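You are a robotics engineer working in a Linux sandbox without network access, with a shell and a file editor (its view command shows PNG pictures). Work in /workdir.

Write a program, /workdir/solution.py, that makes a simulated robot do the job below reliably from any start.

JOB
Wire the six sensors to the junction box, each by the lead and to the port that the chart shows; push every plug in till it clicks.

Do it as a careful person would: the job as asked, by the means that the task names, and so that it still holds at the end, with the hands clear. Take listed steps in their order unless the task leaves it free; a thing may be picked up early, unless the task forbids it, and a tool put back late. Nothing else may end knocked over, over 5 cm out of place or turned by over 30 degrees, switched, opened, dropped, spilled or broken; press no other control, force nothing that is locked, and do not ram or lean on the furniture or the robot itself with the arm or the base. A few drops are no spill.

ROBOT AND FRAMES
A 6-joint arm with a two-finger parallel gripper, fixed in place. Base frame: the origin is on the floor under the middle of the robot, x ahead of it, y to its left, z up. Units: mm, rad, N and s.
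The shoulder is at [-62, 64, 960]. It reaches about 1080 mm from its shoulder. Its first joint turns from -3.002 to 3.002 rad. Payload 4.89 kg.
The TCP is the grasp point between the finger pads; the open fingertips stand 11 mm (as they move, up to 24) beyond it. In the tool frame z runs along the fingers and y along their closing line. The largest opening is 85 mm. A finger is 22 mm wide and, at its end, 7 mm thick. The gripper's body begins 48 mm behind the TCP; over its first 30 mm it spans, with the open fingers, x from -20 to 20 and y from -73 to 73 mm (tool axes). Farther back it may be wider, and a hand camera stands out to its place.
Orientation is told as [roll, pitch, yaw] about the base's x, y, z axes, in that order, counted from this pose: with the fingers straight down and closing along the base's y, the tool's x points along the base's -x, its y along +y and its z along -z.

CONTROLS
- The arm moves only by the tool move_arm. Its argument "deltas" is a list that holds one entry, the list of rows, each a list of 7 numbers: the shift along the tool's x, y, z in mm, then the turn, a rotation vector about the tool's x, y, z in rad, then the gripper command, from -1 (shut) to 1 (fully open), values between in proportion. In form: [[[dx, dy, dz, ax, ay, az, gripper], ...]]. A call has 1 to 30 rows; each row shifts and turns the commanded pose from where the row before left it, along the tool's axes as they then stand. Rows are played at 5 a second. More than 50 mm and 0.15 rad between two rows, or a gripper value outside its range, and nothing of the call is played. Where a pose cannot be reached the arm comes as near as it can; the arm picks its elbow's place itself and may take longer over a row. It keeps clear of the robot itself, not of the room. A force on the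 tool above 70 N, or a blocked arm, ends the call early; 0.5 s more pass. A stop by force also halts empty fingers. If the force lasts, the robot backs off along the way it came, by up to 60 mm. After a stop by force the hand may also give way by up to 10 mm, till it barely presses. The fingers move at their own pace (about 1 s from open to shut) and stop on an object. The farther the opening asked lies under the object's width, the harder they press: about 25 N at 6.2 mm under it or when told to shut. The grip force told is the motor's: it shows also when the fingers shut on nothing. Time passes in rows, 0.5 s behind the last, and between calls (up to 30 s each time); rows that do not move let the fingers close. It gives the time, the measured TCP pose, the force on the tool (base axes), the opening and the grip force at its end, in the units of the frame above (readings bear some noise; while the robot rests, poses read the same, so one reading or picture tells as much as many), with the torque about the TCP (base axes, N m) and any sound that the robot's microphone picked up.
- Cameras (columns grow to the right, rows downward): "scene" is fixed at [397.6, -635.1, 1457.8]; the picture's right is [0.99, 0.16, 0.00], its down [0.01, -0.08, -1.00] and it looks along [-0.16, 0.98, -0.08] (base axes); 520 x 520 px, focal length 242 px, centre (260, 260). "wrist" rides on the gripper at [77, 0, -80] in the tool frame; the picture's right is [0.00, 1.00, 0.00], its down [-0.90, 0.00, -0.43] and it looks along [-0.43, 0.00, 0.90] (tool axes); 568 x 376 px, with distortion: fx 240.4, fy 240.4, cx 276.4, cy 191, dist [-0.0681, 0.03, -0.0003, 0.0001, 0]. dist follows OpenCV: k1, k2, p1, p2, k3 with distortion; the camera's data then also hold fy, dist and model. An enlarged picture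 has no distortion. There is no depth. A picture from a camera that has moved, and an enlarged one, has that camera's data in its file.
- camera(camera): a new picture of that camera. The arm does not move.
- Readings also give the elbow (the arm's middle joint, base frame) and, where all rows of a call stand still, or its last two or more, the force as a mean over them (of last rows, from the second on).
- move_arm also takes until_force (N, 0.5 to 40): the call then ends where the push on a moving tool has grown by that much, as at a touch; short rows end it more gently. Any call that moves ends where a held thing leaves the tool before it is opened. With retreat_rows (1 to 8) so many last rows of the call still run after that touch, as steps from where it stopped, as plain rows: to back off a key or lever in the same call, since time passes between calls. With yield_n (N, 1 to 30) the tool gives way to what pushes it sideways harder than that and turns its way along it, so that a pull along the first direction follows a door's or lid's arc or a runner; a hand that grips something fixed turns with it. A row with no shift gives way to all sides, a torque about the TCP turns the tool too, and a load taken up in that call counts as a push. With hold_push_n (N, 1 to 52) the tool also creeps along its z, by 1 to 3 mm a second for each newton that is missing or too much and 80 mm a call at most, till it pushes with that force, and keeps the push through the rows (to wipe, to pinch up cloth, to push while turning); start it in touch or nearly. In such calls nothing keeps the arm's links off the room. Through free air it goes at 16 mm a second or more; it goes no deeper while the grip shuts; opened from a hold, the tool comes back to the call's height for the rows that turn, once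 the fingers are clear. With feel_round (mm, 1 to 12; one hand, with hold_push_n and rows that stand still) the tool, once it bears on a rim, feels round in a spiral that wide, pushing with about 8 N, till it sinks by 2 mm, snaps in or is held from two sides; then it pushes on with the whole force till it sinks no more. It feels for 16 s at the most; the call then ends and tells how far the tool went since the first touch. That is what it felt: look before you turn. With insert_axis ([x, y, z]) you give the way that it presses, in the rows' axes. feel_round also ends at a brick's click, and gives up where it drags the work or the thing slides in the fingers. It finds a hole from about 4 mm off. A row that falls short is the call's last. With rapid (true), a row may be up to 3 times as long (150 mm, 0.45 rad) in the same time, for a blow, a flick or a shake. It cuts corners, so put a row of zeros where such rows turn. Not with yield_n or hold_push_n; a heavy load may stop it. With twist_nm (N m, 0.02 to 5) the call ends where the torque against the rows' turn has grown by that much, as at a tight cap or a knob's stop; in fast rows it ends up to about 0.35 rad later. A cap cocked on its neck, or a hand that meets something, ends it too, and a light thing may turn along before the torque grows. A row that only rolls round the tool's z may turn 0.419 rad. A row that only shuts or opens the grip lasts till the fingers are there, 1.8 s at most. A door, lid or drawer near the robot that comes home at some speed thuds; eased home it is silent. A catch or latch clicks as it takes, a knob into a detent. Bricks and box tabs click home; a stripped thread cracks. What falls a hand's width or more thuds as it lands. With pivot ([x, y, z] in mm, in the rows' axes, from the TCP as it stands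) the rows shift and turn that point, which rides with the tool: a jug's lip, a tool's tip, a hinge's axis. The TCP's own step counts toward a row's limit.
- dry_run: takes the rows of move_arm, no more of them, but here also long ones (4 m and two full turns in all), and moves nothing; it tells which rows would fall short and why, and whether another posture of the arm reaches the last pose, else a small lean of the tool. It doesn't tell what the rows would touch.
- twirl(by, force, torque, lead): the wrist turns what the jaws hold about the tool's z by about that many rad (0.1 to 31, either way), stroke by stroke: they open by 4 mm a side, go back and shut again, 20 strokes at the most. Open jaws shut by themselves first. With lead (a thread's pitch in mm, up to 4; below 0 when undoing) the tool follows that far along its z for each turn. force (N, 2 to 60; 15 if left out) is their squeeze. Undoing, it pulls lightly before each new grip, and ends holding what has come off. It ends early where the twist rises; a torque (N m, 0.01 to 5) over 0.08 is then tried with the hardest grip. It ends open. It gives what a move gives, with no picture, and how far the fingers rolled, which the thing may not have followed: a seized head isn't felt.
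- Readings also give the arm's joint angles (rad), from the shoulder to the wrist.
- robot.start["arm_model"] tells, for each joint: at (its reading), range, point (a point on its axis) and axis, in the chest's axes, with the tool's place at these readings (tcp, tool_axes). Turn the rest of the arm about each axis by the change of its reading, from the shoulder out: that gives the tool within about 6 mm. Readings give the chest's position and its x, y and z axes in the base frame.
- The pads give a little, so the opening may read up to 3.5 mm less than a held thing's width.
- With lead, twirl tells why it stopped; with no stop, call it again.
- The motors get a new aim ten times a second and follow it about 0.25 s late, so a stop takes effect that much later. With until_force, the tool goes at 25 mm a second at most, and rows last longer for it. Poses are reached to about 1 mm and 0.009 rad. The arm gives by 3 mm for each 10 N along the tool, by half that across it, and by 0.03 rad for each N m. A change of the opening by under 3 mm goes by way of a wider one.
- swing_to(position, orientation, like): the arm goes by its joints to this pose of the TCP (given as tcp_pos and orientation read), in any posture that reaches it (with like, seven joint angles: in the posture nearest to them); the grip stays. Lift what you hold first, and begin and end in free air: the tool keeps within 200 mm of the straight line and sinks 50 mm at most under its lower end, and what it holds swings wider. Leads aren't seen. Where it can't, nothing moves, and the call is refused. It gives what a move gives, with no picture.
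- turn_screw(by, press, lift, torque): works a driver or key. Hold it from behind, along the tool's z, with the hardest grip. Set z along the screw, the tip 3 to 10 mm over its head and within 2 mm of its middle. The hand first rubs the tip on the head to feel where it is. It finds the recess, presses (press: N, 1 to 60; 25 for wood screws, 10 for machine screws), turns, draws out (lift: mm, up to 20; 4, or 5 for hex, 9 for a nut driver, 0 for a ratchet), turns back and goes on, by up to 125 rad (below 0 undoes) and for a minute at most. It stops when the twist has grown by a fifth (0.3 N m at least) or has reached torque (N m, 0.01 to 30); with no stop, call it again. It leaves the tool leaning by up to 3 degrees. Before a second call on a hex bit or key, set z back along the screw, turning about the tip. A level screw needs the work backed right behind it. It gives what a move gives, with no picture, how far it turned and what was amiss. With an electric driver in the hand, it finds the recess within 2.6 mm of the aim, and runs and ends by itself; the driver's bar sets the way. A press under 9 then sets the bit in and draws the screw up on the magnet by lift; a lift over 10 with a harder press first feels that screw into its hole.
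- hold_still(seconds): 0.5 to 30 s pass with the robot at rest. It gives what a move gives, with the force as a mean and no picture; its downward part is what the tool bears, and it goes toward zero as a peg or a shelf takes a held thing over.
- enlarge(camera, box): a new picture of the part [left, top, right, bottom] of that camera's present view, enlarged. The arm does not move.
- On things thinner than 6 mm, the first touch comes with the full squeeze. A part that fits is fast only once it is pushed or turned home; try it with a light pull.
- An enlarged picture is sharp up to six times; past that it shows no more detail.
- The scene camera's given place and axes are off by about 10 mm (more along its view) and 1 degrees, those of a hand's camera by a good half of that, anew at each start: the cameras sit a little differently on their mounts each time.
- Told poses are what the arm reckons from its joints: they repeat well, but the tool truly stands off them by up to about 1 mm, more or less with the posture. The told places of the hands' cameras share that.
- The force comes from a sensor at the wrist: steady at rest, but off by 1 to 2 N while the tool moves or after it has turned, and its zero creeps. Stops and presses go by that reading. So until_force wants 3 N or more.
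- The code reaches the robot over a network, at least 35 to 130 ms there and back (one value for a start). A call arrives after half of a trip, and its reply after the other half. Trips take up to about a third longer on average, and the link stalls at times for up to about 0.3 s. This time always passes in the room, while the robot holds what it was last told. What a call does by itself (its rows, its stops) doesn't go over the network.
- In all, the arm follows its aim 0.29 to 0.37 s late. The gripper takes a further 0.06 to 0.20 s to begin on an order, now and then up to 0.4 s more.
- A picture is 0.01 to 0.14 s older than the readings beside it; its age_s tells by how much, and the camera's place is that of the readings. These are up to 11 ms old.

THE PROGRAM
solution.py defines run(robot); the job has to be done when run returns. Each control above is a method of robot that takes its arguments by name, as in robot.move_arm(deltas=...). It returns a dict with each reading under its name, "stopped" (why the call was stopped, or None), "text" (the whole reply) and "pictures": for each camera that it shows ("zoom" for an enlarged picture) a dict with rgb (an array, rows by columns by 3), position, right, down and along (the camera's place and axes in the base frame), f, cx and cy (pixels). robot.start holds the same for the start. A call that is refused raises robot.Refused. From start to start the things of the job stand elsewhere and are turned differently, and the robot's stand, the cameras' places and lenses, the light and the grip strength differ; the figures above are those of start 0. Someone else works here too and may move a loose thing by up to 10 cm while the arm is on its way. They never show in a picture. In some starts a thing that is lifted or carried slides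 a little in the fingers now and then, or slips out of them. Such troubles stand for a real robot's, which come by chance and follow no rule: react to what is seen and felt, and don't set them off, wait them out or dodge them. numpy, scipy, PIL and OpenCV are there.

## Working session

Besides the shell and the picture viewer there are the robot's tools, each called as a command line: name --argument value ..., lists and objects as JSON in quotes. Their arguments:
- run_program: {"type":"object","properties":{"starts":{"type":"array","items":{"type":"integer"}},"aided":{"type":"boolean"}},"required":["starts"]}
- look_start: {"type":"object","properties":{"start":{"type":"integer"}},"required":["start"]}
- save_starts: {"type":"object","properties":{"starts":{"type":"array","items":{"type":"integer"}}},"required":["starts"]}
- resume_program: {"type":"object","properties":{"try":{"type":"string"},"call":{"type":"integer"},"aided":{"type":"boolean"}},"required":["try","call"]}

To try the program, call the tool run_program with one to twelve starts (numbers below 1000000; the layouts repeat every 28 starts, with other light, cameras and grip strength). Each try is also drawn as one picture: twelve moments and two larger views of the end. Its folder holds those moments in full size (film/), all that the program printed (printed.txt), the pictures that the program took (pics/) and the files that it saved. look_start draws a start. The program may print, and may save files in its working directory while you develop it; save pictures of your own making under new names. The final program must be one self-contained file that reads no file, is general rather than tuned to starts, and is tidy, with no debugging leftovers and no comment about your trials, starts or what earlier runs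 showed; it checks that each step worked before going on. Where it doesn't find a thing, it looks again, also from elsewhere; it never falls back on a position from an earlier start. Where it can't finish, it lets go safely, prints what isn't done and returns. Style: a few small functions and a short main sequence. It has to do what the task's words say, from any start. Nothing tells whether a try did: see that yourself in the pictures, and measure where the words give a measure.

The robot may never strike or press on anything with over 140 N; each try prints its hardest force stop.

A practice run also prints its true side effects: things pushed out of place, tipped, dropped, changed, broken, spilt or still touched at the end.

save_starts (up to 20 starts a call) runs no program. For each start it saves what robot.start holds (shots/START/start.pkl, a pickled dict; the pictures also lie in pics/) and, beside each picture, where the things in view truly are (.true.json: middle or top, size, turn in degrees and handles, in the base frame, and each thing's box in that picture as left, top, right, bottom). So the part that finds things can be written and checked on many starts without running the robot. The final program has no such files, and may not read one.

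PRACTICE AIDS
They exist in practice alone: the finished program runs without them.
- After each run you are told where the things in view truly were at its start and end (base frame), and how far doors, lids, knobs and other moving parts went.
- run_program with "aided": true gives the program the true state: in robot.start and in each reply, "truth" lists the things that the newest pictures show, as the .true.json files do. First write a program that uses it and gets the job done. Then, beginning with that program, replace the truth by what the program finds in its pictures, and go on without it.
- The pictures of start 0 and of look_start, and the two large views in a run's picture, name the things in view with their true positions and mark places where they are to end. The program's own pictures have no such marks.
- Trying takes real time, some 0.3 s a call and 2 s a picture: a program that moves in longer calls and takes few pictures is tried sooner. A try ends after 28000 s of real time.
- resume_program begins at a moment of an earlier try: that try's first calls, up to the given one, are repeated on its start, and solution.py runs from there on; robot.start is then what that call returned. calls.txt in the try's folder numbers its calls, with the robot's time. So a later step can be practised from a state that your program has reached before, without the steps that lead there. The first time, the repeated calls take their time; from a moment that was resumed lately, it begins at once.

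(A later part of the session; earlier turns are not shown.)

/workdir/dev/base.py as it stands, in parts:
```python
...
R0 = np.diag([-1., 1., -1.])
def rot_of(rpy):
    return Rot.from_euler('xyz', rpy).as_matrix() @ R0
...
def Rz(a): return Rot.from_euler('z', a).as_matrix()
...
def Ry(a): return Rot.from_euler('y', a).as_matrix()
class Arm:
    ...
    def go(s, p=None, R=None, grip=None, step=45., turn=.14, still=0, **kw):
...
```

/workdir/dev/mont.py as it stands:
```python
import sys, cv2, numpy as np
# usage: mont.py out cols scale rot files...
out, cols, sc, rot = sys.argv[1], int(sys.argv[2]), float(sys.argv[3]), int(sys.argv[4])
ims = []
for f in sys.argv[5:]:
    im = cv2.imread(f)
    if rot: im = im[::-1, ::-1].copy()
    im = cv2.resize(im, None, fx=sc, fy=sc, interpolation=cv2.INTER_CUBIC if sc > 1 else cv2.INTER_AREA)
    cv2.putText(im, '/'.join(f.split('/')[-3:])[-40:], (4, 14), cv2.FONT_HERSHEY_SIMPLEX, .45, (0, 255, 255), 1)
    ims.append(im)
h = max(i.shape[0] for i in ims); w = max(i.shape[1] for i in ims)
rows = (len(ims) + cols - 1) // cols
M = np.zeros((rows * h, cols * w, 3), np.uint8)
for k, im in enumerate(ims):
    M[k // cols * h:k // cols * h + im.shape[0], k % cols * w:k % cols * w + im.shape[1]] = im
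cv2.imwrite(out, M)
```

View /workdir/pics/m.png

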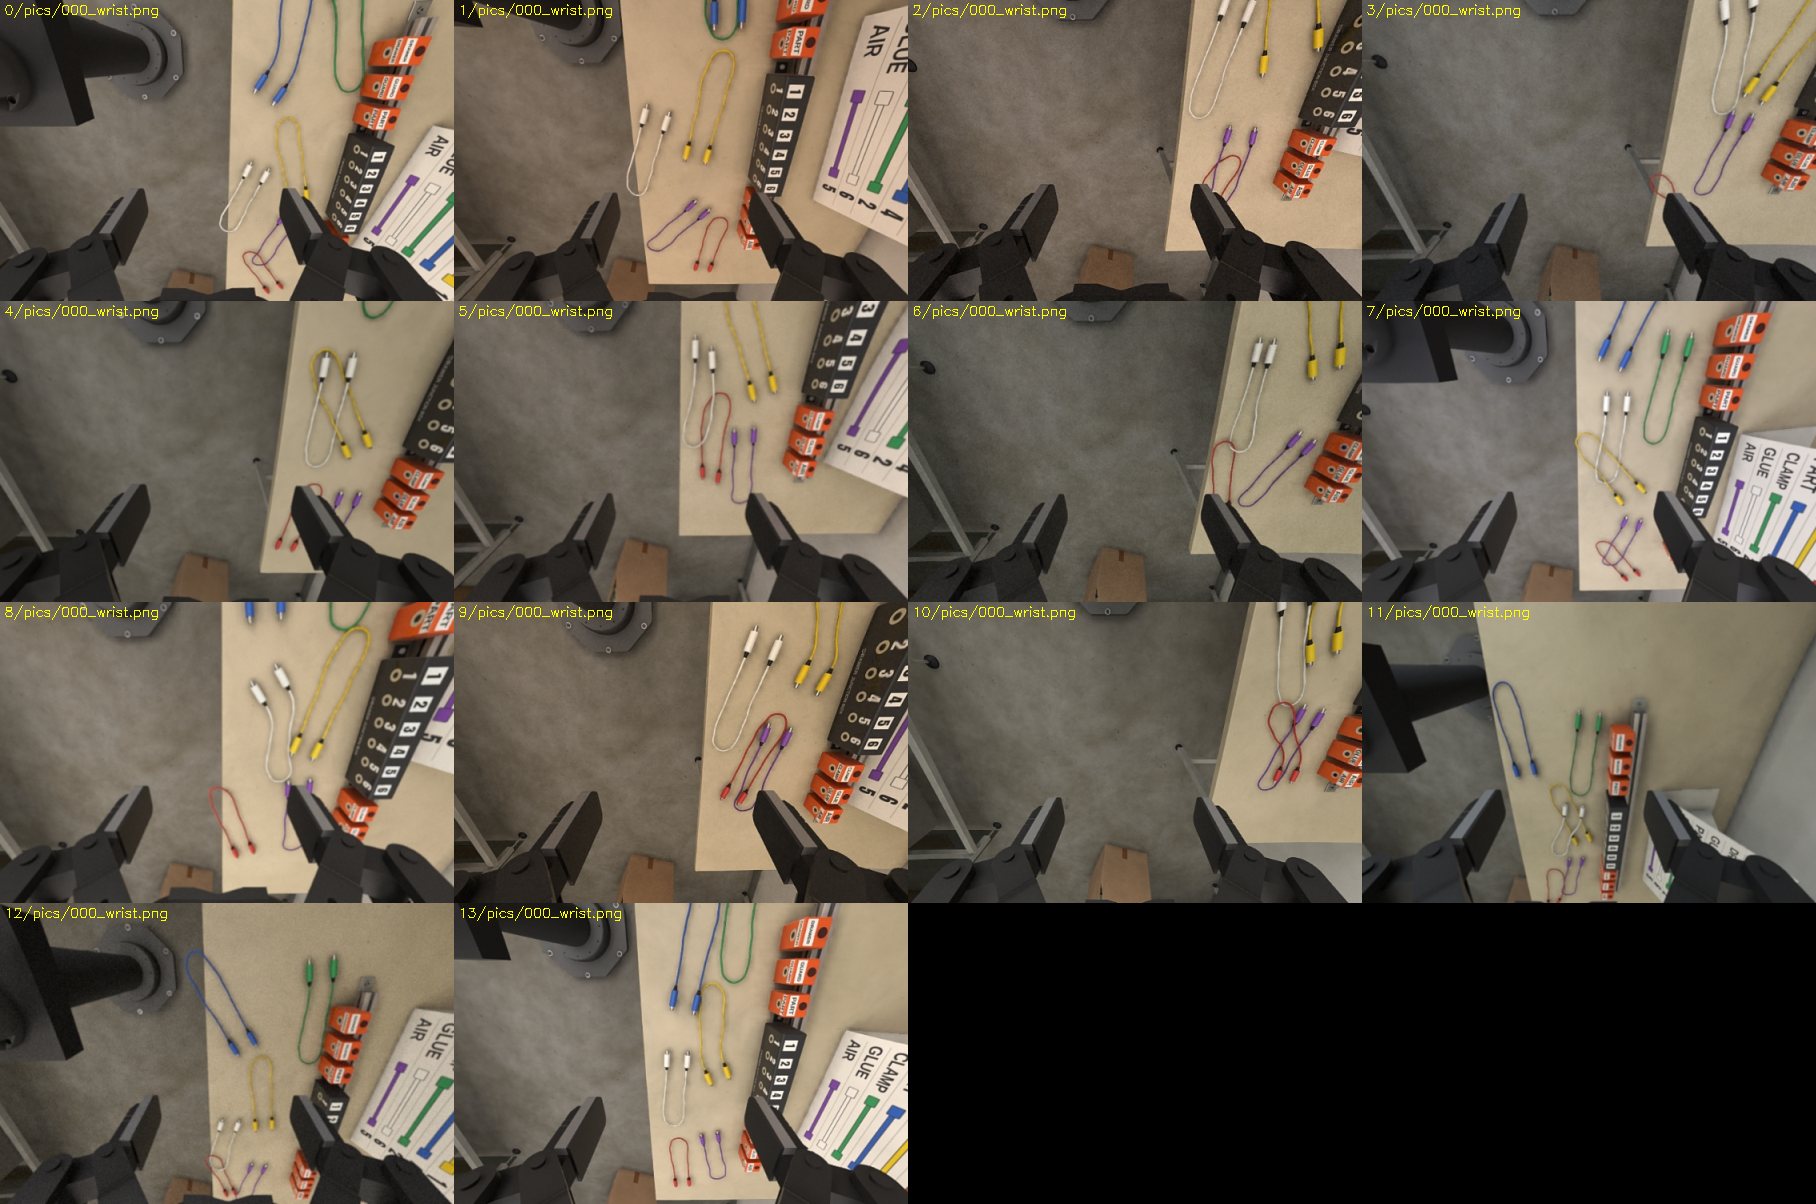

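View /workdir/pics/m2.png

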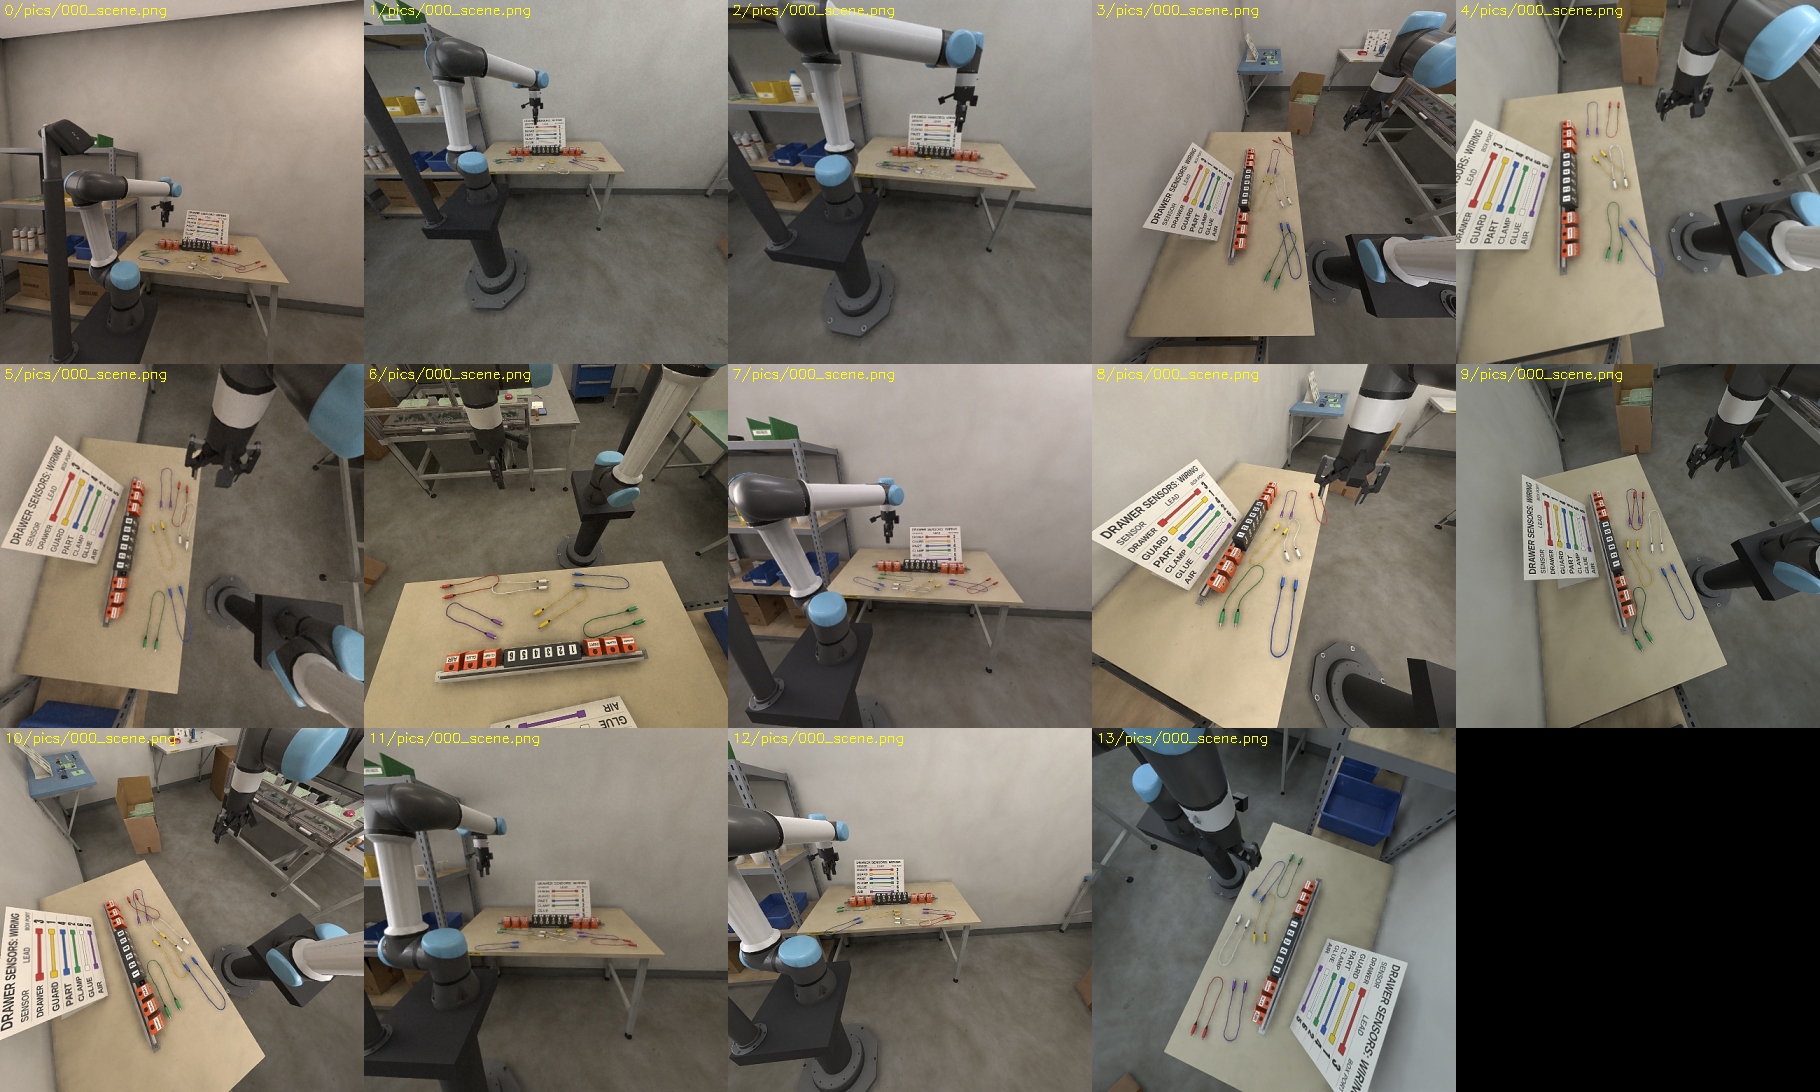

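```bash
cd /workdir; cat dev/base.py > solution.py; cat >> solution.py <<'EOF'
def view(yaw, tilt=0.):
    return Rz(yaw) @ Ry(-tilt) @ R0
LOG = []
def run(robot):
    a = Arm(robot)
    def shot(box=None):
        r = robot.camera(camera='wrist') if box is None else robot.enlarge(camera='wrist', box=box)
        r['pic'] = list(r['pictures'].values())[0]
        LOG.append(dict(pic=r['pic'], p=a.last['tcp_pos'], o=a.last['orientation'], truth=r.get('truth')))
    a.go([330, 560, 1100], view(np.pi/2)); shot()
    a.go([330, 640, 1050], view(np.pi/2, 1.0), still=2); shot(); shot([100, 0, 468, 244])
    a.go([330, 640, 900], view(np.pi/2, .7), still=2); shot(); shot([142, 94, 426, 282]); shot([0, 94, 284, 282]); shot([284, 94, 568, 282])
    a.go([330, 690, 830], view(np.pi/2, .5), still=2); shot(); shot([142, 94, 426, 282])
    a.go([160, 690, 830], view(np.pi/2, .5), still=2); shot(); shot([142, 94, 426, 282])
    a.go([500, 690, 830], view(np.pi/2, .5), still=2); shot(); shot([142, 94, 426, 282])
    a.go([500, 690, 830], view(np.pi/2+.8, .3), still=2); shot(); shot([142, 94, 426, 282])
    a.go([200, 690, 830], view(np.pi/2-.8, .3), still=2); shot(); shot([142, 94, 426, 282])
    a.go([330, 690, 850], view(np.pi/2, 0), grip=-.6, still=5); shot(); shot([142, 94, 426, 282])
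    print(a.last['text'])
    a.go(grip=-1, still=5); shot(); shot([142, 94, 426, 282])
    print(a.last['text'])
    pickle.dump(LOG, open('log.pkl', 'wb'))
EOF
```

```text
(no output)
```

run_program --starts '[0]' --aided true

```text
start 0: the program ran to its end; ended at 26 s after 31 calls; force stops 0; side effects: none; picture: runs/004_start0/film.png
truly, at the start (base frame, mm): red sensor lead middle [689.0, 557.0, 744.0]; red sensor plug middle [814.0, 598.0, 747.0], turned -60.0 degrees; red sensor plug middle [786.0, 645.0, 747.0], turned -57.0 degrees; yellow sensor lead middle [253.0, 600.0, 743.0]; yellow sensor plug middle [370.0, 661.0, 747.0], turned -74.0 degrees; blue sensor lead middle [-25.0, 565.0, 743.0]; blue sensor plug middle [83.0, 510.0, 747.0], turned 59.0 degrees; blue sensor plug middle [109.0, 552.0, 747.0], turned -122.0 degrees; green sensor lead middle [13.0, 685.0, 743.0]; white sensor lead middle [425.0, 471.0, 742.0]; white sensor plug middle [295.0, 493.0, 747.0], turned 69.0 degrees; white sensor plug middle [313.0, 540.0, 747.0], turned 69.0 degrees; purple sensor lead middle [589.0, 585.0, 743.0]; purple sensor plug middle [459.0, 604.0, 747.0], turned -110.0 degrees
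truly, at the end (base frame, mm): red sensor lead middle [689.0, 557.0, 744.0]; yellow sensor lead middle [253.0, 600.0, 743.0]; yellow sensor plug middle [384.0, 613.0, 747.0], turned -73.0 degrees; yellow sensor plug middle [370.0, 661.0, 747.0], turned -74.0 degrees; blue sensor lead middle [-25.0, 565.0, 743.0]; green sensor lead middle [13.0, 685.0, 743.0]; white sensor lead middle [425.0, 471.0, 742.0]; purple sensor lead middle [589.0, 585.0, 743.0]; purple sensor plug middle [459.0, 604.0, 747.0], turned -110.0 degrees; purple sensor plug middle [475.0, 651.0, 747.0], turned -110.0 degrees; wiring chart middle [399.0, 991.0, 873.0], turned -10.0 degrees
time_s: 23.3
tcp_pos: [330.3, 689.5, 850.1]
orientation: [0.0, 0.0, 1.566]
wrist_force: [2.0, -2.9, -1.0]
mean force: [1.63, -3.31, -1.26]
moment: [0.4, 0.29, 0.04]
finger_gap: 16.8
grip_force: 0.0
joint angles: [1.014, 0.728, 0.0, 1.335, 2.063, 1.571, -0.55]
elbow: [203.0, 244.2, 1277.1]
joints allow a turn about the tool's z of: [3.491, -2.443]
chest position: [0.1, 0.0, 959.9]
chest axes: [[1.0, 0.0, 0.0], [0.0, 1.0, 0.0], [0.0, 0.0, 1.0]]
time_s: 25.7
tcp_pos: [330.3, 689.5, 850.1]
orientation: [0.0, 0.0, 1.566]
wrist_force: [2.2, -2.8, -0.9]
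mean force: [2.02, -2.95, -1.06]
moment: [0.39, 0.33, 0.06]
finger_gap: 0.0
grip_force: 20.2
joint angles: [1.014, 0.728, 0.0, 1.335, 2.063, 1.571, -0.55]
elbow: [203.0, 244.2, 1277.1]
joints allow a turn about the tool's z of: [3.491, -2.443]
chest position: [0.1, 0.0, 959.9]
chest axes: [[1.0, 0.0, 0.0], [0.0, 1.0, 0.0], [0.0, 0.0, 1.0]]
```

```bash
cd /workdir; ls runs/004_start0; cd runs/004_start0/pics; F=$(ls *.png | grep -v ^000); python3 ../../../dev/mont.py /workdir/pics/m.png 3 1 1 $(echo $F | cut -d' ' -f1-9);  python3 ../../../dev/mont.py /workdir/pics/m2.png 3 1 1 $(echo $F | cut -d' ' -f10-21)
```

```text
calls.txt
film
film.png
log.pkl
pics
printed.txt
solution.py
```

View /workdir/pics/m.png

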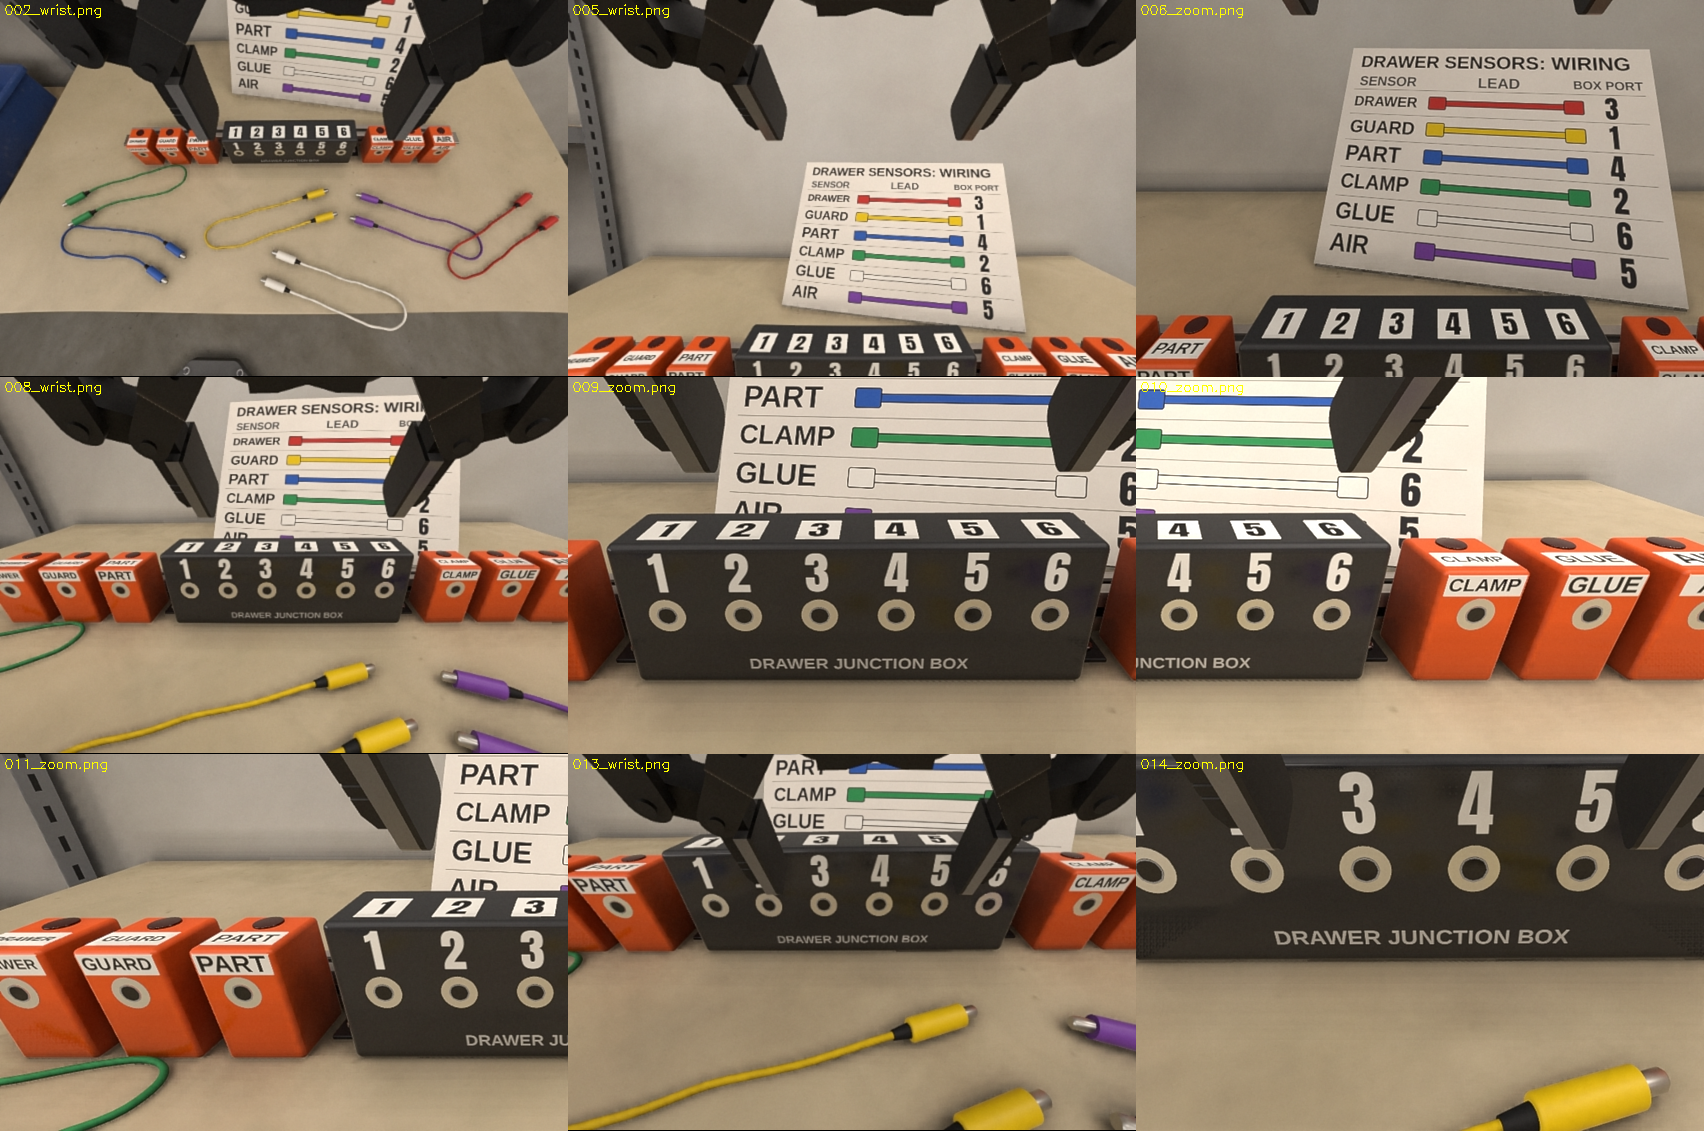

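View /workdir/pics/m2.png

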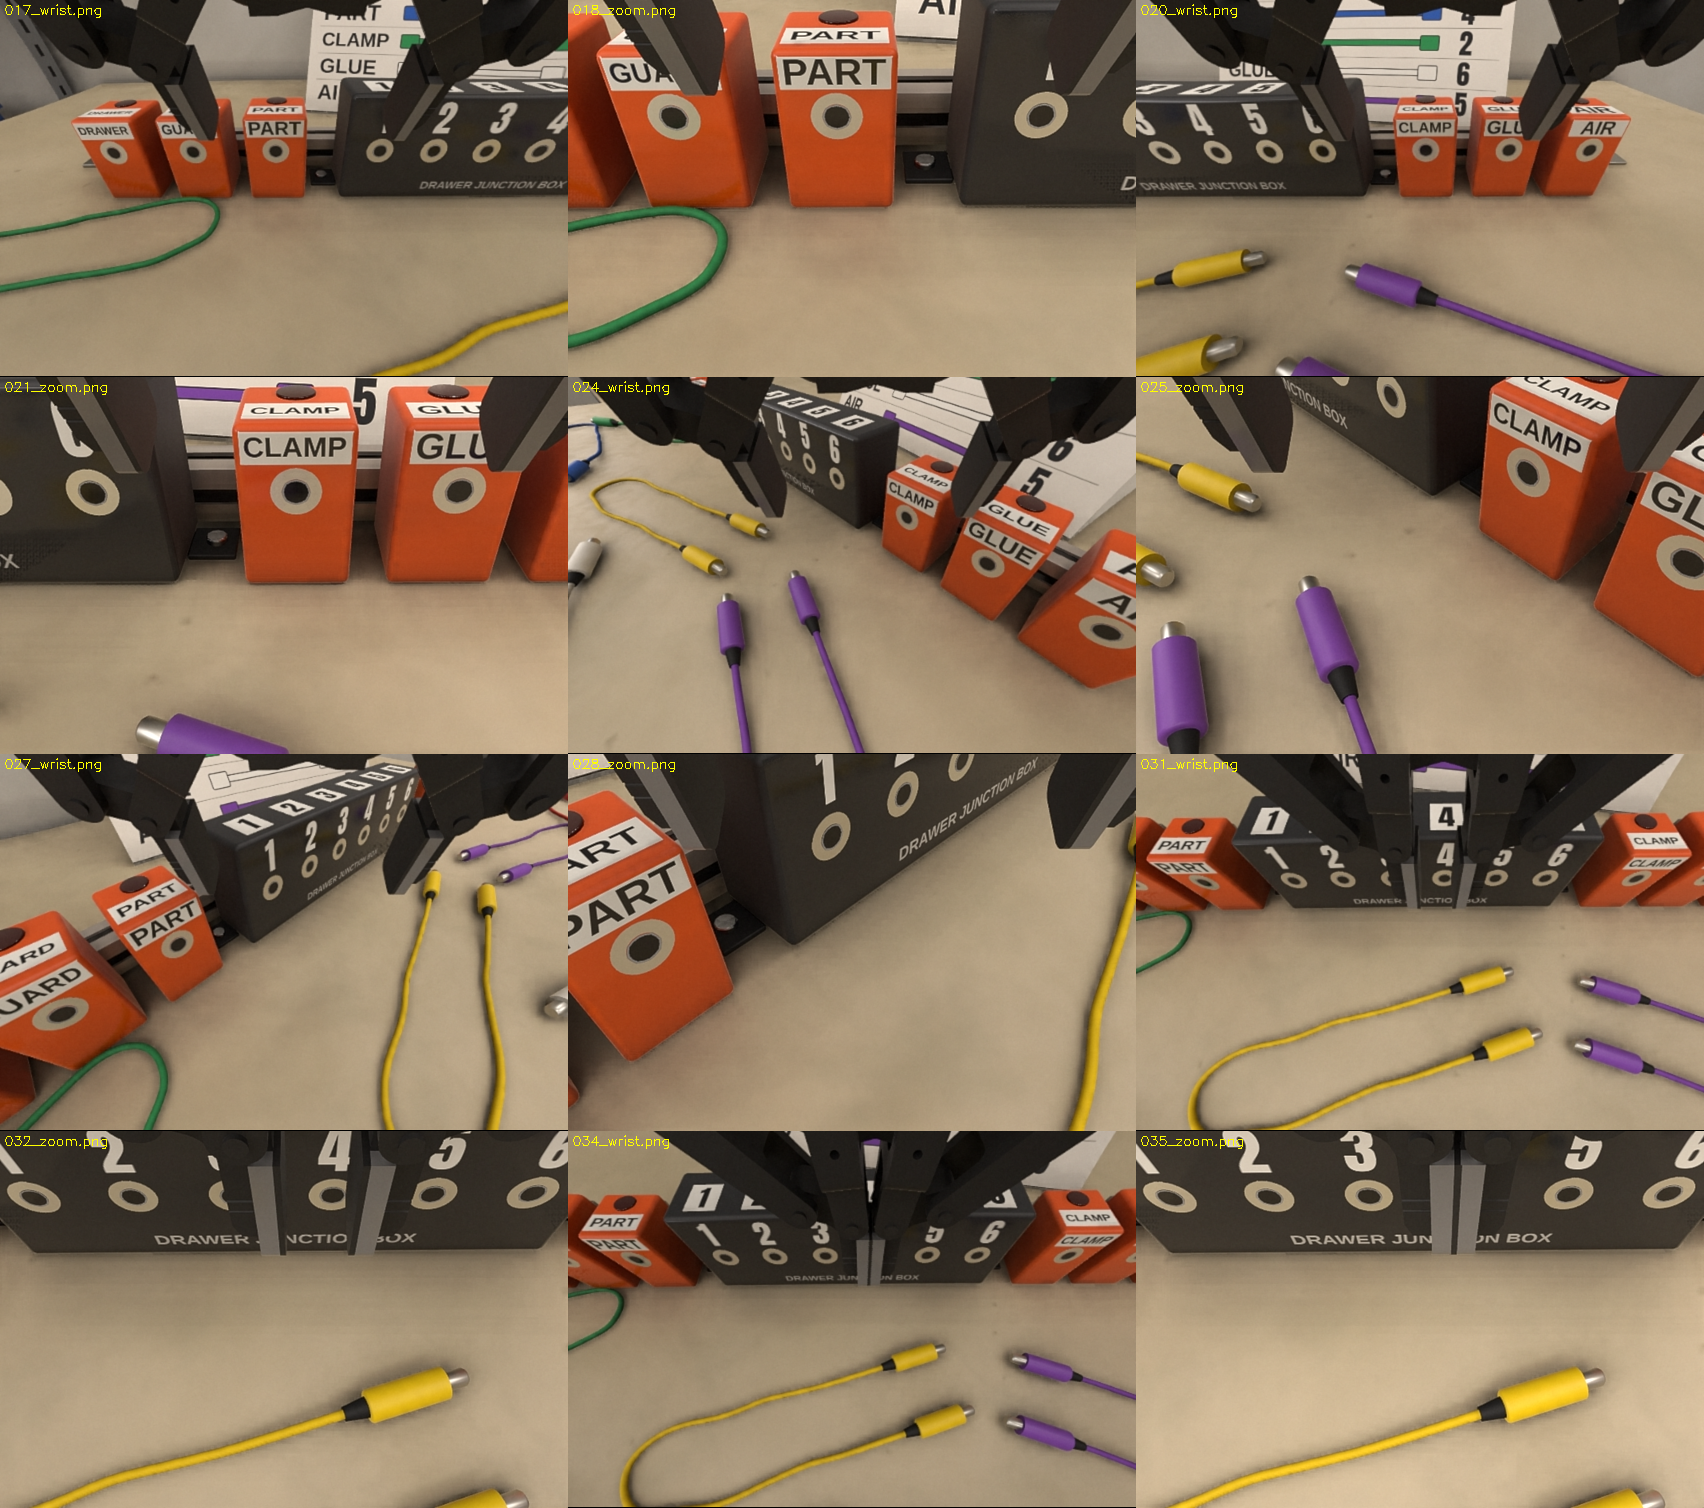

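```bash
cd /workdir; cat > dev/ba0.py <<'EOF'
import sys; sys.path.insert(0,'dev')
from base import *
from scipy.optimize import least_squares
L = pickle.load(open('runs/004_start0/log.pkl','rb'))
def rays(pic, uv):
    uv = np.asarray(uv, float).reshape(-1,1,2)
    K = np.array([[pic['f'],0,pic['cx']],[0,pic.get('fy',pic['f']),pic['cy']],[0,0,1]])
    xy = cv2.undistortPoints(uv, K, np.array(pic.get('dist',np.zeros(5)),float)).reshape(-1,2)
    return xy
def rings(rgb):
    g = rgb.min(2)
    g = cv2.resize(g, None, fx=3, fy=3, interpolation=cv2.INTER_CUBIC)
    out=[]
    for th in (70,90,110,130):
        cs,h = cv2.findContours((g>th).astype(np.uint8), cv2.RETR_CCOMP, cv2.CHAIN_APPROX_NONE)
        for c,hh in zip(cs,h[0]):
            if hh[3]<0 or len(c)<20: continue
            o=cs[hh[3]]
            ei=cv2.fitEllipse(c); eo=cv2.fitEllipse(o)
            ai,ao=cv2.contourArea(c),cv2.contourArea(o)
            if not .12<ai/ao<.4: continue
            if abs(ao/(np.pi/4*eo[1][0]*eo[1][1])-1)>.03: continue
            if np.hypot(*(np.array(ei[0])-eo[0]))>.06*max(eo[1]): continue
            if cv2.contourArea(cv2.convexHull(o))>1.04*ao: continue
            p=(np.array(eo[0])+.5)/3-.5
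            if all(np.hypot(*(p-q[0]))>3 for q in out): out.append((p,max(eo[1])/3,max(ei[1])/3))
    return out
obs=[]
for k,l in enumerate(L):
    pic=l['pic']; R=rot_of(l['o']); C=np.array([pic['right'],pic['down'],pic['along']]).T
    print(k, np.round(R.T@(pic['position']-np.array(l['p'])),1), np.round(Rot.from_matrix(R.T@C).as_rotvec(),4), round(pic['f'],1))
    for p,do,di in rings(pic['rgb']):
        xy=rays(pic,p)[0]; d=C@[*xy,1]
        t=(755-pic['position'][1])/d[1]
        X=pic['position']+t*d
        print('    ',np.round(p,1),np.round(X,1), round(do*t/pic['f'],1), round(di*t/pic['f'],1))
        obs.append((k,xy,X))
pickle.dump(obs,open('dev/obs0.pkl','wb'))
EOF
python3 dev/ba0.py
```

```text
0 [ 76.    1.4 -81.3] [-0.3476 -0.3477  1.5428] 240.4
     [246.9 223. ] [389.2 755.  761.4] 20.5 9.8
     [287.8 222.9] [304.7 755.  761.4] 19.3 11.4
     [267.4 223. ] [347.  755.  761.5] 19.1 11.6
1 [ 75.3   1.3 -80.1] [-0.3471 -0.3485  1.5431] 240.4
2 [ 75.3   1.3 -80.1] [-0.3471 -0.3485  1.5431] 357.3
3 [ 75.6   1.2 -80.5] [-0.3485 -0.3494  1.5426] 240.4
     [377.6 162.1] [216.9 755.  776.1] 21.0 10.2
     [261.2 162.1] [344.8 755.  776.4] 20.5 9.9
     [221.9 162.2] [387.7 755.  776.4] 20.7 10.2
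     [183.  162.5] [430.7 755.  776.5] 21.1 10.1
     [339.4 162.1] [259.5 755.  776.2] 20.9 9.9
     [300.5 162. ] [302.1 755.  776.3] 20.4 10.0
     [112.1 163. ] [511.3 755.  776.6] 20.5 11.5
     [501.1 162.6] [ 73.8 755.  775.9] 20.8 12.8
     [557.5 162.4] [ 10.4 755.  775.8] 23.8 14.1
4 [ 75.6   1.2 -80.5] [-0.3484 -0.3494  1.5426] 467.5
     [239.3 138.4] [344.6 755.  776.7] 20.5 9.9
     [162.4 138.5] [387.5 755.  776.8] 20.8 10.0
     [ 85.4 138.6] [430.4 755.  776.9] 21.5 10.2
     [468.  137.9] [216.7 755.  776.5] 21.4 10.2
     [392. 138.] [259.2 755.  776.6] 20.9 10.1
     [315.8 138.2] [301.9 755.  776.6] 20.5 9.9
     [186.1  89.9] [376.6 755.  743.7] 7.5 4.4
     [230.7  89.9] [350.4 755.  743.7] 7.4 4.4
5 [ 75.6   1.2 -80.5] [-0.3484 -0.3494  1.5427] 463.7
     [111.7 139.4] [576.  755.  777.1] 24.3 11.1
     [448.1 138.7] [387.4 755.  776.8] 21.0 9.8
     [371.7 138.8] [430.3 755.  776.8] 21.7 9.9
     [227.6 139.2] [511.1 755.  777. ] 23.0 10.5
     [524.3 138.6] [344.6 755.  776.7] 20.7 9.6
     [515.8  90.5] [350.4 755.  743.6] 7.6 4.1
     [471.6  90.5] [376.5 755.  743.7] 7.8 4.2
6 [ 75.6   1.2 -80.5] [-0.3484 -0.3494  1.5427] 464.9
     [ 32.2 138.3] [301.9 755.  776.6] 20.6 9.9
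     [183.7 138. ] [216.6 755.  776.4] 21.5 10.1
     [108.1 138.2] [259.2 755.  776.5] 21.0 10.0
     [436.8 137.6] [ 73.7 755.  776.2] 23.9 11.0
     [324.6 137.8] [137.1 755.  776.3] 22.8 10.6
     [548.2 137.3] [ 10.6 755.  776.1] 24.8 11.5
7 [ 75.9   1.1 -80.7] [-0.3477 -0.3483  1.5431] 240.4
     [311.8 225.1] [300.5 755.  775. ] 21.3 10.6
     [256.2 225.4] [344.7 755.  775.2] 21.0 10.6
     [200.8 225.5] [389.1 755.  775.3] 21.7 10.9
     [146.7 225.4] [433.6 755.  775.5] 22.8 11.0
     [ 47.6 225.2] [517.5 755.  775.9] 25.8 12.8
     [366.6 224.5] [256.3 755.  774.8] 21.9 10.8
     [420.  223.9] [212.2 755.  774.7] 23.1 11.2
     [517.6 222.8] [129.8 755.  774.3] 26.7 13.0
     [220.4 190.6] [377.9 755.  740.9] 7.9 4.6
     [251.2 190.5] [350.8 755.  740.9] 7.6 4.4
8 [ 75.9   1.1 -80.7] [-0.3477 -0.3483  1.5431] 467.5
     [120.6 262.5] [388.9 755.  775.7] 22.4 10.7
     [229.5 261.9] [344.5 755.  775.5] 21.3 10.1
     [338.  261.3] [300.3 755.  775.3] 21.5 10.2
     [159.7 193.9] [377.6 755.  741.2] 8.0 4.6
     [219.7 193.6] [350.6 755.  741.2] 7.8 4.5
     [446.3 260.5] [256.2 755.  775. ] 22.7 11.0
9 [ 75.8   1.3 -80.9] [-0.3478 -0.3483  1.5436] 240.4
     [187.6 224.9] [230.1 755.  775.3] 22.0 11.0
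     [133.6 224.8] [274.8 755.  775.4] 23.0 11.4
     [ 27.5 224.8] [364.5 755.  775.9] 27.2 13.7
     [291.7 224.7] [146.7 755.  775. ] 20.8 10.7
     [ 81.  224.6] [319.5 755.  775.5] 24.5 12.3
     [374.3 223.9] [ 80.3 755.  774.8] 21.9 10.9
     [453.7 222.9] [ 14.1 755.  774.6] 23.8 11.6
     [ 15.5 190.8] [397.2 755.  741.2] 10.0 6.0
10 [ 75.8   1.3 -80.9] [-0.3478 -0.3482  1.5436] 467.5
     [ 94.3 261.4] [229.9 755.  775.6] 22.9 10.7
     [298.7 260.4] [146.5 755.  775.3] 21.3 10.1
     [461.6 259.6] [ 80.2 755.  775.1] 23.1 10.8
11 [ 75.9   1.  -80.9] [-0.3476 -0.349   1.5433] 240.4
     [194.5 225.7] [564.8 755.  775.7] 21.5 11.1
     [277.7 225.6] [498.3 755.  775.5] 20.9 10.5
     [113.9 225.5] [631.5 755.  776.1] 23.3 11.5
     [380.9 224.6] [415.7 755.  775.2] 22.0 11.4
     [433.8 223.9] [371.7 755.  775. ] 23.3 11.4
     [485.7 223.2] [327.9 755.  774.8] 24.9 12.0
     [538.8 222.9] [284.1 755.  774.7] 28.1 13.5
     [459.3 189.7] [334.7 755.  740.8] 8.4 5.2
12 [ 75.9   1.  -80.9] [-0.3475 -0.3491  1.5432] 467.5
     [108.1 263. ] [564.6 755.  776.1] 22.6 10.7
     [271.4 262.2] [498.2 755.  775.8] 21.1 10.1
     [474.8 261.1] [415.6 755.  775.5] 23.1 11.0
13 [ 75.5   0.6 -80.8] [-0.35   -0.3482  1.5425] 240.4
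     [349.2 301.5] [312.7 755.  772.2] 23.5 11.3
     [326.2 289.1] [357.2 755.  771.9] 22.8 11.5
     [298.6 274.1] [401.5 755.  771.7] 21.9 11.0
     [228.4 235.1] [485.3 755.  771. ] 21.0 10.6
     [147.5 189. ] [552.5 755.  770.5] 22.2 11.4
     [ 27.  120.3] [620.3 755.  770.1] 30.7 15.3
14 [ 75.5   0.6 -80.8] [-0.3499 -0.3482  1.5425] 467.5
     [312.  357.1] [401.4 755.  771.7] 22.0 10.7
     [175.1 281.1] [485.  755.  771.2] 21.3 10.3
15 [ 77.    1.2 -81.2] [-0.3472 -0.3499  1.5423] 240.4
     [165.8 316.3] [487.4 755.  764.5] 28.7 10.8
     [183.1 306.1] [438.8 755.  763.6] 26.6 12.0
     [203.6 294.4] [389.7 755.  763.2] 25.6 12.1
     [228.  280.4] [340.8 755.  762.8] 24.4 12.1
     [257.8 263.3] [292.1 755.  762.3] 23.7 11.4
     [294.6 241.9] [243.4 755.  761.9] 23.0 11.3
     [390.  185.3] [152.7 755.  761.2] 23.6 11.8
     [506.9 115.4] [ 80.3 755.  760.6] 31.6 15.1
16 [ 77.    1.2 -81.2] [-0.3472 -0.3498  1.5423] 467.5
     [232.5 336.4] [291.6 755.  763. ] 24.1 11.3
     [304.3 294.2] [243.1 755.  762.5] 23.2 11.0
     [493.  183.4] [152.6 755.  761.5] 24.6 11.8
     [132.  345.8] [395.4 755.  726.5] 9.2 6.1
17 [ 76.3   0.9 -81.1] [-0.3487 -0.3491  1.5437] 240.4
     [207.4 251.6] [392.3 755.  760.4] 21.0 11.1
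     [158.1 251.5] [437.8 755.  760.7] 24.0 11.7
     [360.5 250.1] [253.5 755.  759.5] 22.9 11.2
     [409.6 249. ] [207.6 755.  759.2] 24.3 12.2
     [ 66.8 251.2] [524.5 755.  761.3] 27.1 15.1
18 [ 76.3   0.9 -81.1] [-0.3487 -0.3491  1.5437] 467.5
     [ 34.4 314.8] [437.4 755.  761.2] 25.2 11.8
     [133.4 313.9] [391.9 755.  760.9] 21.7 11.0
     [434.2 311.1] [253.4 755.  760. ] 23.6 11.1
     [533.6 310.2] [207.6 755.  759.7] 25.8 12.1
     [227.4 269. ] [351.5 755.  725.4] 7.7 4.6
19 [ 76.3   0.9 -81.1] [-0.3488 -0.3491  1.5437] 240.4
     [158.1 251.5] [437.8 755.  760.7] 23.6 12.1
     [208.1 251.6] [391.7 755.  760.3] 22.4 11.4
     [310.1 250.9] [299.5 755.  759.7] 21.9 11.3
     [360.5 250.1] [253.4 755.  759.5] 22.7 11.6
     [409.5 249. ] [207.6 755.  759.1] 24.1 12.5
20 [ 76.3   0.9 -81.1] [-0.3488 -0.3491  1.5437] 467.5
     [ 34.3 314.8] [437.4 755.  761.2] 25.3 11.6
     [134.7 313.9] [391.3 755.  760.9] 23.2 10.9
     [334.6 312.1] [299.4 755.  760.3] 22.3 10.4
     [434.2 311.1] [253.5 755.  760. ] 23.7 11.0
     [533.6 310.3] [207.6 755.  759.7] 25.9 11.9
     [174.1 269.4] [379.7 755.  725.6] 8.4 4.5
```

```bash
cd /workdir; cat > dev/ba1.py <<'EOF'
import sys; sys.path.insert(0,'dev')
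from base import *
from scipy.optimize import least_squares
np.set_printoptions(precision=2, suppress=True, linewidth=150)
L = pickle.load(open('runs/004_start0/log.pkl','rb'))
obs=pickle.load(open('dev/obs0.pkl','rb'))
xs=np.array([45,100,155,222,259,296,333,370,407,472,527,582.])
P0=np.c_[xs,np.full(12,735.),np.full(12,790.)]
O=[]
for k,xy,X in obs:
    if X[2]<755: continue
    pic=L[k]['pic'];C=np.array([pic['right'],pic['down'],pic['along']]).T
    d=C@[*xy,1]; t=(790-pic['position'][2])/d[2]; Y=pic['position']+t*d
    j=np.argmin(abs(xs-Y[0])); O.append((k,xy,j))
    #print(k,Y,j)
Rtc=Rot.from_rotvec([-0.3482,-0.3488,1.543]).as_matrix()
for mode in ('cam','tcp'):
  for fs in (0,1):
    def res(x):
        r=[]
        for k,xy,j in O:
            pic=L[k]['pic'];C=np.array([pic['right'],pic['down'],pic['along']]).T
            R=C@Rtc.T
            pos=(pic['position'] if mode=='cam' else np.array(L[k]['p'])+R@[77,0,-80])+R@x[:3]
            C2=C@Rot.from_rotvec(x[3:6]/100).as_matrix()
            q=C2.T@(x[7:].reshape(12,3)[j]-pos)
            r.append((q[:2]/q[2]*(1+fs*x[6]/100)-xy)*q[2])
        return np.r_[np.concatenate(r),x[6]*1e-3]
    s=least_squares(res,np.r_[np.zeros(7),P0.ravel()],loss='soft_l1',f_scale=.3)
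    print(mode,s.x[:7],'rms',np.sqrt(np.mean(s.fun**2)), np.median(abs(s.fun)))
    P=s.x[7:].reshape(12,3); print(P.T, np.diff(P[:,0]))
    print('sd',np.sqrt(np.diag(np.linalg.inv(s.jac.T@s.jac)))[:10]*.2)
    r=s.fun[:-1].reshape(-1,2); ks=np.array([o[0] for o in O])
    print(np.array([r[ks==k].mean(0) for k in sorted(set(ks))]).T)
EOF
python3 dev/ba1.py
```

```text
cam [-0.    4.34 -6.33  1.52  0.84  0.12  0.  ] rms 6.2874115546087435 0.13532973387758623
[[ 20.82  81.62 142.15 217.31 257.35 297.36 337.14 376.86 417.26 492.37 552.76 567.8 ]
 [735.01 734.68 734.18 734.24 734.16 734.17 733.84 732.94 734.23 734.45 735.3  676.29]
 [786.24 786.64 787.01 786.94 787.01 787.04 787.33 788.25 787.2  787.18 786.98 818.99]] [60.8  60.53 75.15 40.04 40.01 39.78 39.72 40.41 75.11 60.39 15.04]
sd [  0.16   0.21   0.14   0.04   0.07   0.04 200.     0.68   0.62   0.44]
[[  0.59   0.09  -0.08  -0.12  -0.02   0.02  -0.12  -0.08  -0.2  -16.46   0.1   -0.24  -0.04  -0.05  -0.     0.25   0.1    0.14  -0.04]
 [ -0.08   0.18  -0.13  -0.08  -0.06   0.16  -0.05  -0.06  -0.28   0.14  -0.27  -5.9    0.07   0.41  -0.1    0.09  -0.23   0.1   -0.23]]
cam [-1.23  4.13 -0.8   1.72  0.89  0.12 -2.66] rms 6.044563756320117 0.13848333611006122
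[[ 24.79  83.28 142.29 217.08 257.24 297.37 337.31 377.08 417.63 492.83 552.09 566.91]
 [730.57 731.63 733.47 733.55 733.66 733.78 733.4  732.11 733.41 733.84 733.11 676.32]
 [786.87 786.5  785.4  785.3  785.25 785.26 785.63 786.72 785.73 785.58 786.28 816.96]] [58.49 59.   74.79 40.16 40.13 39.94 39.77 40.55 75.2  59.26 14.82]
sd [0.25 0.21 0.8  0.06 0.06 0.04 0.37 0.89 0.84 0.44]
[[  0.72   0.11  -0.09   0.    -0.23  -0.01  -0.07  -0.16  -0.15 -15.88   0.04  -0.15   0.26  -0.02  -0.08   0.23   0.07   0.11  -0.06]
 [ -0.25   0.22  -0.08  -0.02  -0.02   0.07  -0.14  -0.1   -0.32   0.1   -0.28  -5.76   0.01   0.15  -0.11   0.22  -0.11   0.23  -0.09]]
tcp [-0.31  4.16 -6.22  1.43  0.95  0.11 -0.  ] rms 6.270120718084618 0.1328116095375292
[[ 23.15  83.11 143.42 218.4  258.4  298.39 338.23 377.78 418.24 493.4  553.58 568.95]
 [733.51 733.8  733.55 733.71 733.7  733.84 733.6  732.43 734.02 734.39 734.97 676.41]
 [785.86 785.93 786.2  786.1  786.15 786.09 786.32 787.41 786.1  786.05 786.01 817.68]] [59.96 60.31 74.98 40.   39.99 39.84 39.55 40.46 75.16 60.18 15.38]
sd [  0.16   0.22   0.15   0.05   0.07   0.04 200.     0.69   0.63   0.43]
[[  0.67   0.14  -0.01  -0.05  -0.01   0.1   -0.06  -0.1   -0.15 -16.47   0.04  -0.07   0.11  -0.07  -0.01   0.09  -0.03   0.    -0.17]
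 [ -0.14   0.19  -0.12  -0.1   -0.04   0.02  -0.17   0.06  -0.17   0.15  -0.26  -5.85   0.1    0.31  -0.16   0.17  -0.18   0.15  -0.17]]
tcp [-1.29  3.83 -1.67  1.59  1.03  0.11 -2.17] rms 6.056446776341964 0.13542678403135325
[[ 26.64  84.56 143.62 218.28 258.38 298.48 338.45 377.99 418.55 493.86 553.19 568.36]
 [729.68 731.22 732.95 733.1  733.25 733.48 733.17 731.64 733.25 734.02 733.33 676.46]
 [786.44 785.81 784.84 784.74 784.67 784.58 784.92 786.19 784.93 784.63 785.31 815.95]] [57.92 59.06 74.67 40.1  40.1  39.97 39.54 40.56 75.31 59.33 15.17]
sd [0.25 0.21 0.8  0.06 0.06 0.04 0.37 0.9  0.85 0.44]
[[  0.71   0.17  -0.02   0.06  -0.19   0.1    0.    -0.19  -0.1  -15.92   0.05   0.08   0.41  -0.06  -0.06   0.12  -0.02   0.01  -0.16]
 [ -0.29   0.22  -0.08  -0.05  -0.02  -0.05  -0.25   0.03  -0.21   0.12  -0.27  -5.75   0.05   0.15  -0.13   0.29  -0.1    0.25  -0.07]]
```

```bash
cd /workdir; sed -i 's/^xs=.*/xs=318+np.array([-295,-235,-175,-100,-60,-20,20,60,100,175,235,295.])/; s/t=(790-pic/t=(786-pic/; s/j=np.argmin(abs(xs-Y\[0\])); O.append((k,xy,j))/j=np.argmin(abs(xs-Y[0]))\n    if abs(xs[j]-Y[0])<15 and abs(Y[1]-735)<20: O.append((k,xy,j))/' dev/ba1.py; python3 dev/ba1.py
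```

```text
cam [ 0.29  4.21 -6.59  1.43  0.9   0.08  0.  ] rms 0.16025910069745428 0.11170952713161582
[[ 20.97  81.47 142.03 217.22 257.28 297.32 337.36 377.45 417.39 492.44 552.66 613.16]
 [734.41 734.39 733.92 734.06 734.04 734.06 734.11 734.23 734.29 734.39 734.95 735.02]
 [786.49 786.79 787.19 787.13 787.17 787.22 787.21 787.21 787.24 787.33 787.17 787.1 ]] [60.51 60.55 75.19 40.07 40.04 40.03 40.09 39.95 75.05 60.22 60.5 ]
sd [  0.15   0.15   0.13   0.04   0.04   0.03 200.     0.63   0.53   0.41]
[[ 0.21  0.04 -0.15 -0.23 -0.03  0.01 -0.15  0.06 -0.08  0.06 -0.   -0.05 -0.12  0.09 -0.08  0.23  0.07  0.11 -0.07]
 [-0.14  0.21 -0.11 -0.14  0.03  0.15 -0.11 -0.07 -0.28  0.   -0.24  0.17  0.    0.23 -0.13  0.08 -0.22  0.09 -0.23]]
cam [-0.03  4.13 -5.15  1.48  0.94  0.07 -0.7 ] rms 0.15022677572509874 0.10992962704901055
[[ 22.06  81.92 142.04 217.15 257.24 297.31 337.36 377.52 417.48 492.54 552.63 612.8 ]
 [733.1  733.52 733.69 733.88 733.91 733.97 734.01 734.07 734.12 734.3  734.61 734.54]
 [786.71 786.81 786.8  786.72 786.73 786.76 786.78 786.8  786.86 786.89 786.89 786.91]] [59.85 60.13 75.1  40.09 40.07 40.06 40.16 39.96 75.05 60.1  60.17]
sd [0.18 0.15 0.45 0.04 0.04 0.03 0.21 0.71 0.65 0.41]
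[[ 0.19  0.05 -0.15 -0.17 -0.08  0.02 -0.13  0.05 -0.06  0.05 -0.04 -0.03 -0.07  0.1  -0.1   0.23  0.05  0.1  -0.08]
 [-0.17  0.23 -0.09 -0.12  0.05  0.13 -0.13 -0.09 -0.29  0.   -0.24  0.12 -0.01  0.15 -0.14  0.13 -0.18  0.14 -0.19]]
tcp [-0.1   4.03 -6.53  1.34  1.03  0.07 -0.  ] rms 0.15576201671253045 0.10595023778443502
[[ 23.36  83.03 143.3  218.3  258.31 298.33 338.39 378.44 418.34 493.42 553.6  614.09]
 [732.84 733.43 733.29 733.58 733.62 733.75 733.92 734.   734.14 734.36 734.87 735.06]
 [786.26 786.23 786.49 786.38 786.4  786.36 786.3  786.28 786.24 786.28 786.18 785.98]] [59.66 60.28 74.99 40.02 40.01 40.06 40.05 39.9  75.09 60.18 60.48]
sd [  0.15   0.16   0.14   0.04   0.04   0.03 200.     0.63   0.53   0.4 ]
[[ 0.25  0.09 -0.08 -0.14 -0.02  0.1  -0.08  0.03 -0.05 -0.   -0.07  0.05 -0.01  0.11 -0.07  0.07 -0.07 -0.03 -0.2 ]
 [-0.19  0.21 -0.1  -0.17  0.05  0.   -0.25  0.05 -0.17  0.01 -0.24  0.21  0.04  0.11 -0.21  0.17 -0.16  0.15 -0.17]]
tcp [-0.27  3.97 -5.77  1.37  1.05  0.06 -0.36] rms 0.1533535247448581 0.11154061859543576
[[ 23.96  83.27 143.32 218.27 258.3  298.33 338.4  378.48 418.39 493.49 553.6  613.91]
 [732.15 732.97 733.17 733.48 733.55 733.7  733.88 733.92 734.06 734.3  734.7  734.82]
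 [786.38 786.24 786.28 786.16 786.16 786.12 786.06 786.07 786.04 786.05 786.02 785.88]] [59.31 60.05 74.95 40.03 40.03 40.07 40.08 39.91 75.09 60.12 60.31]
sd [0.18 0.16 0.46 0.05 0.05 0.03 0.21 0.72 0.67 0.41]
[[ 0.24  0.09 -0.09 -0.12 -0.05  0.1  -0.06  0.02 -0.04 -0.01 -0.09  0.06  0.02  0.12 -0.08  0.06 -0.07 -0.03 -0.2 ]
 [-0.2   0.22 -0.09 -0.16  0.06 -0.01 -0.26  0.04 -0.18  0.01 -0.24  0.18  0.03  0.07 -0.21  0.19 -0.14  0.18 -0.15]]
```

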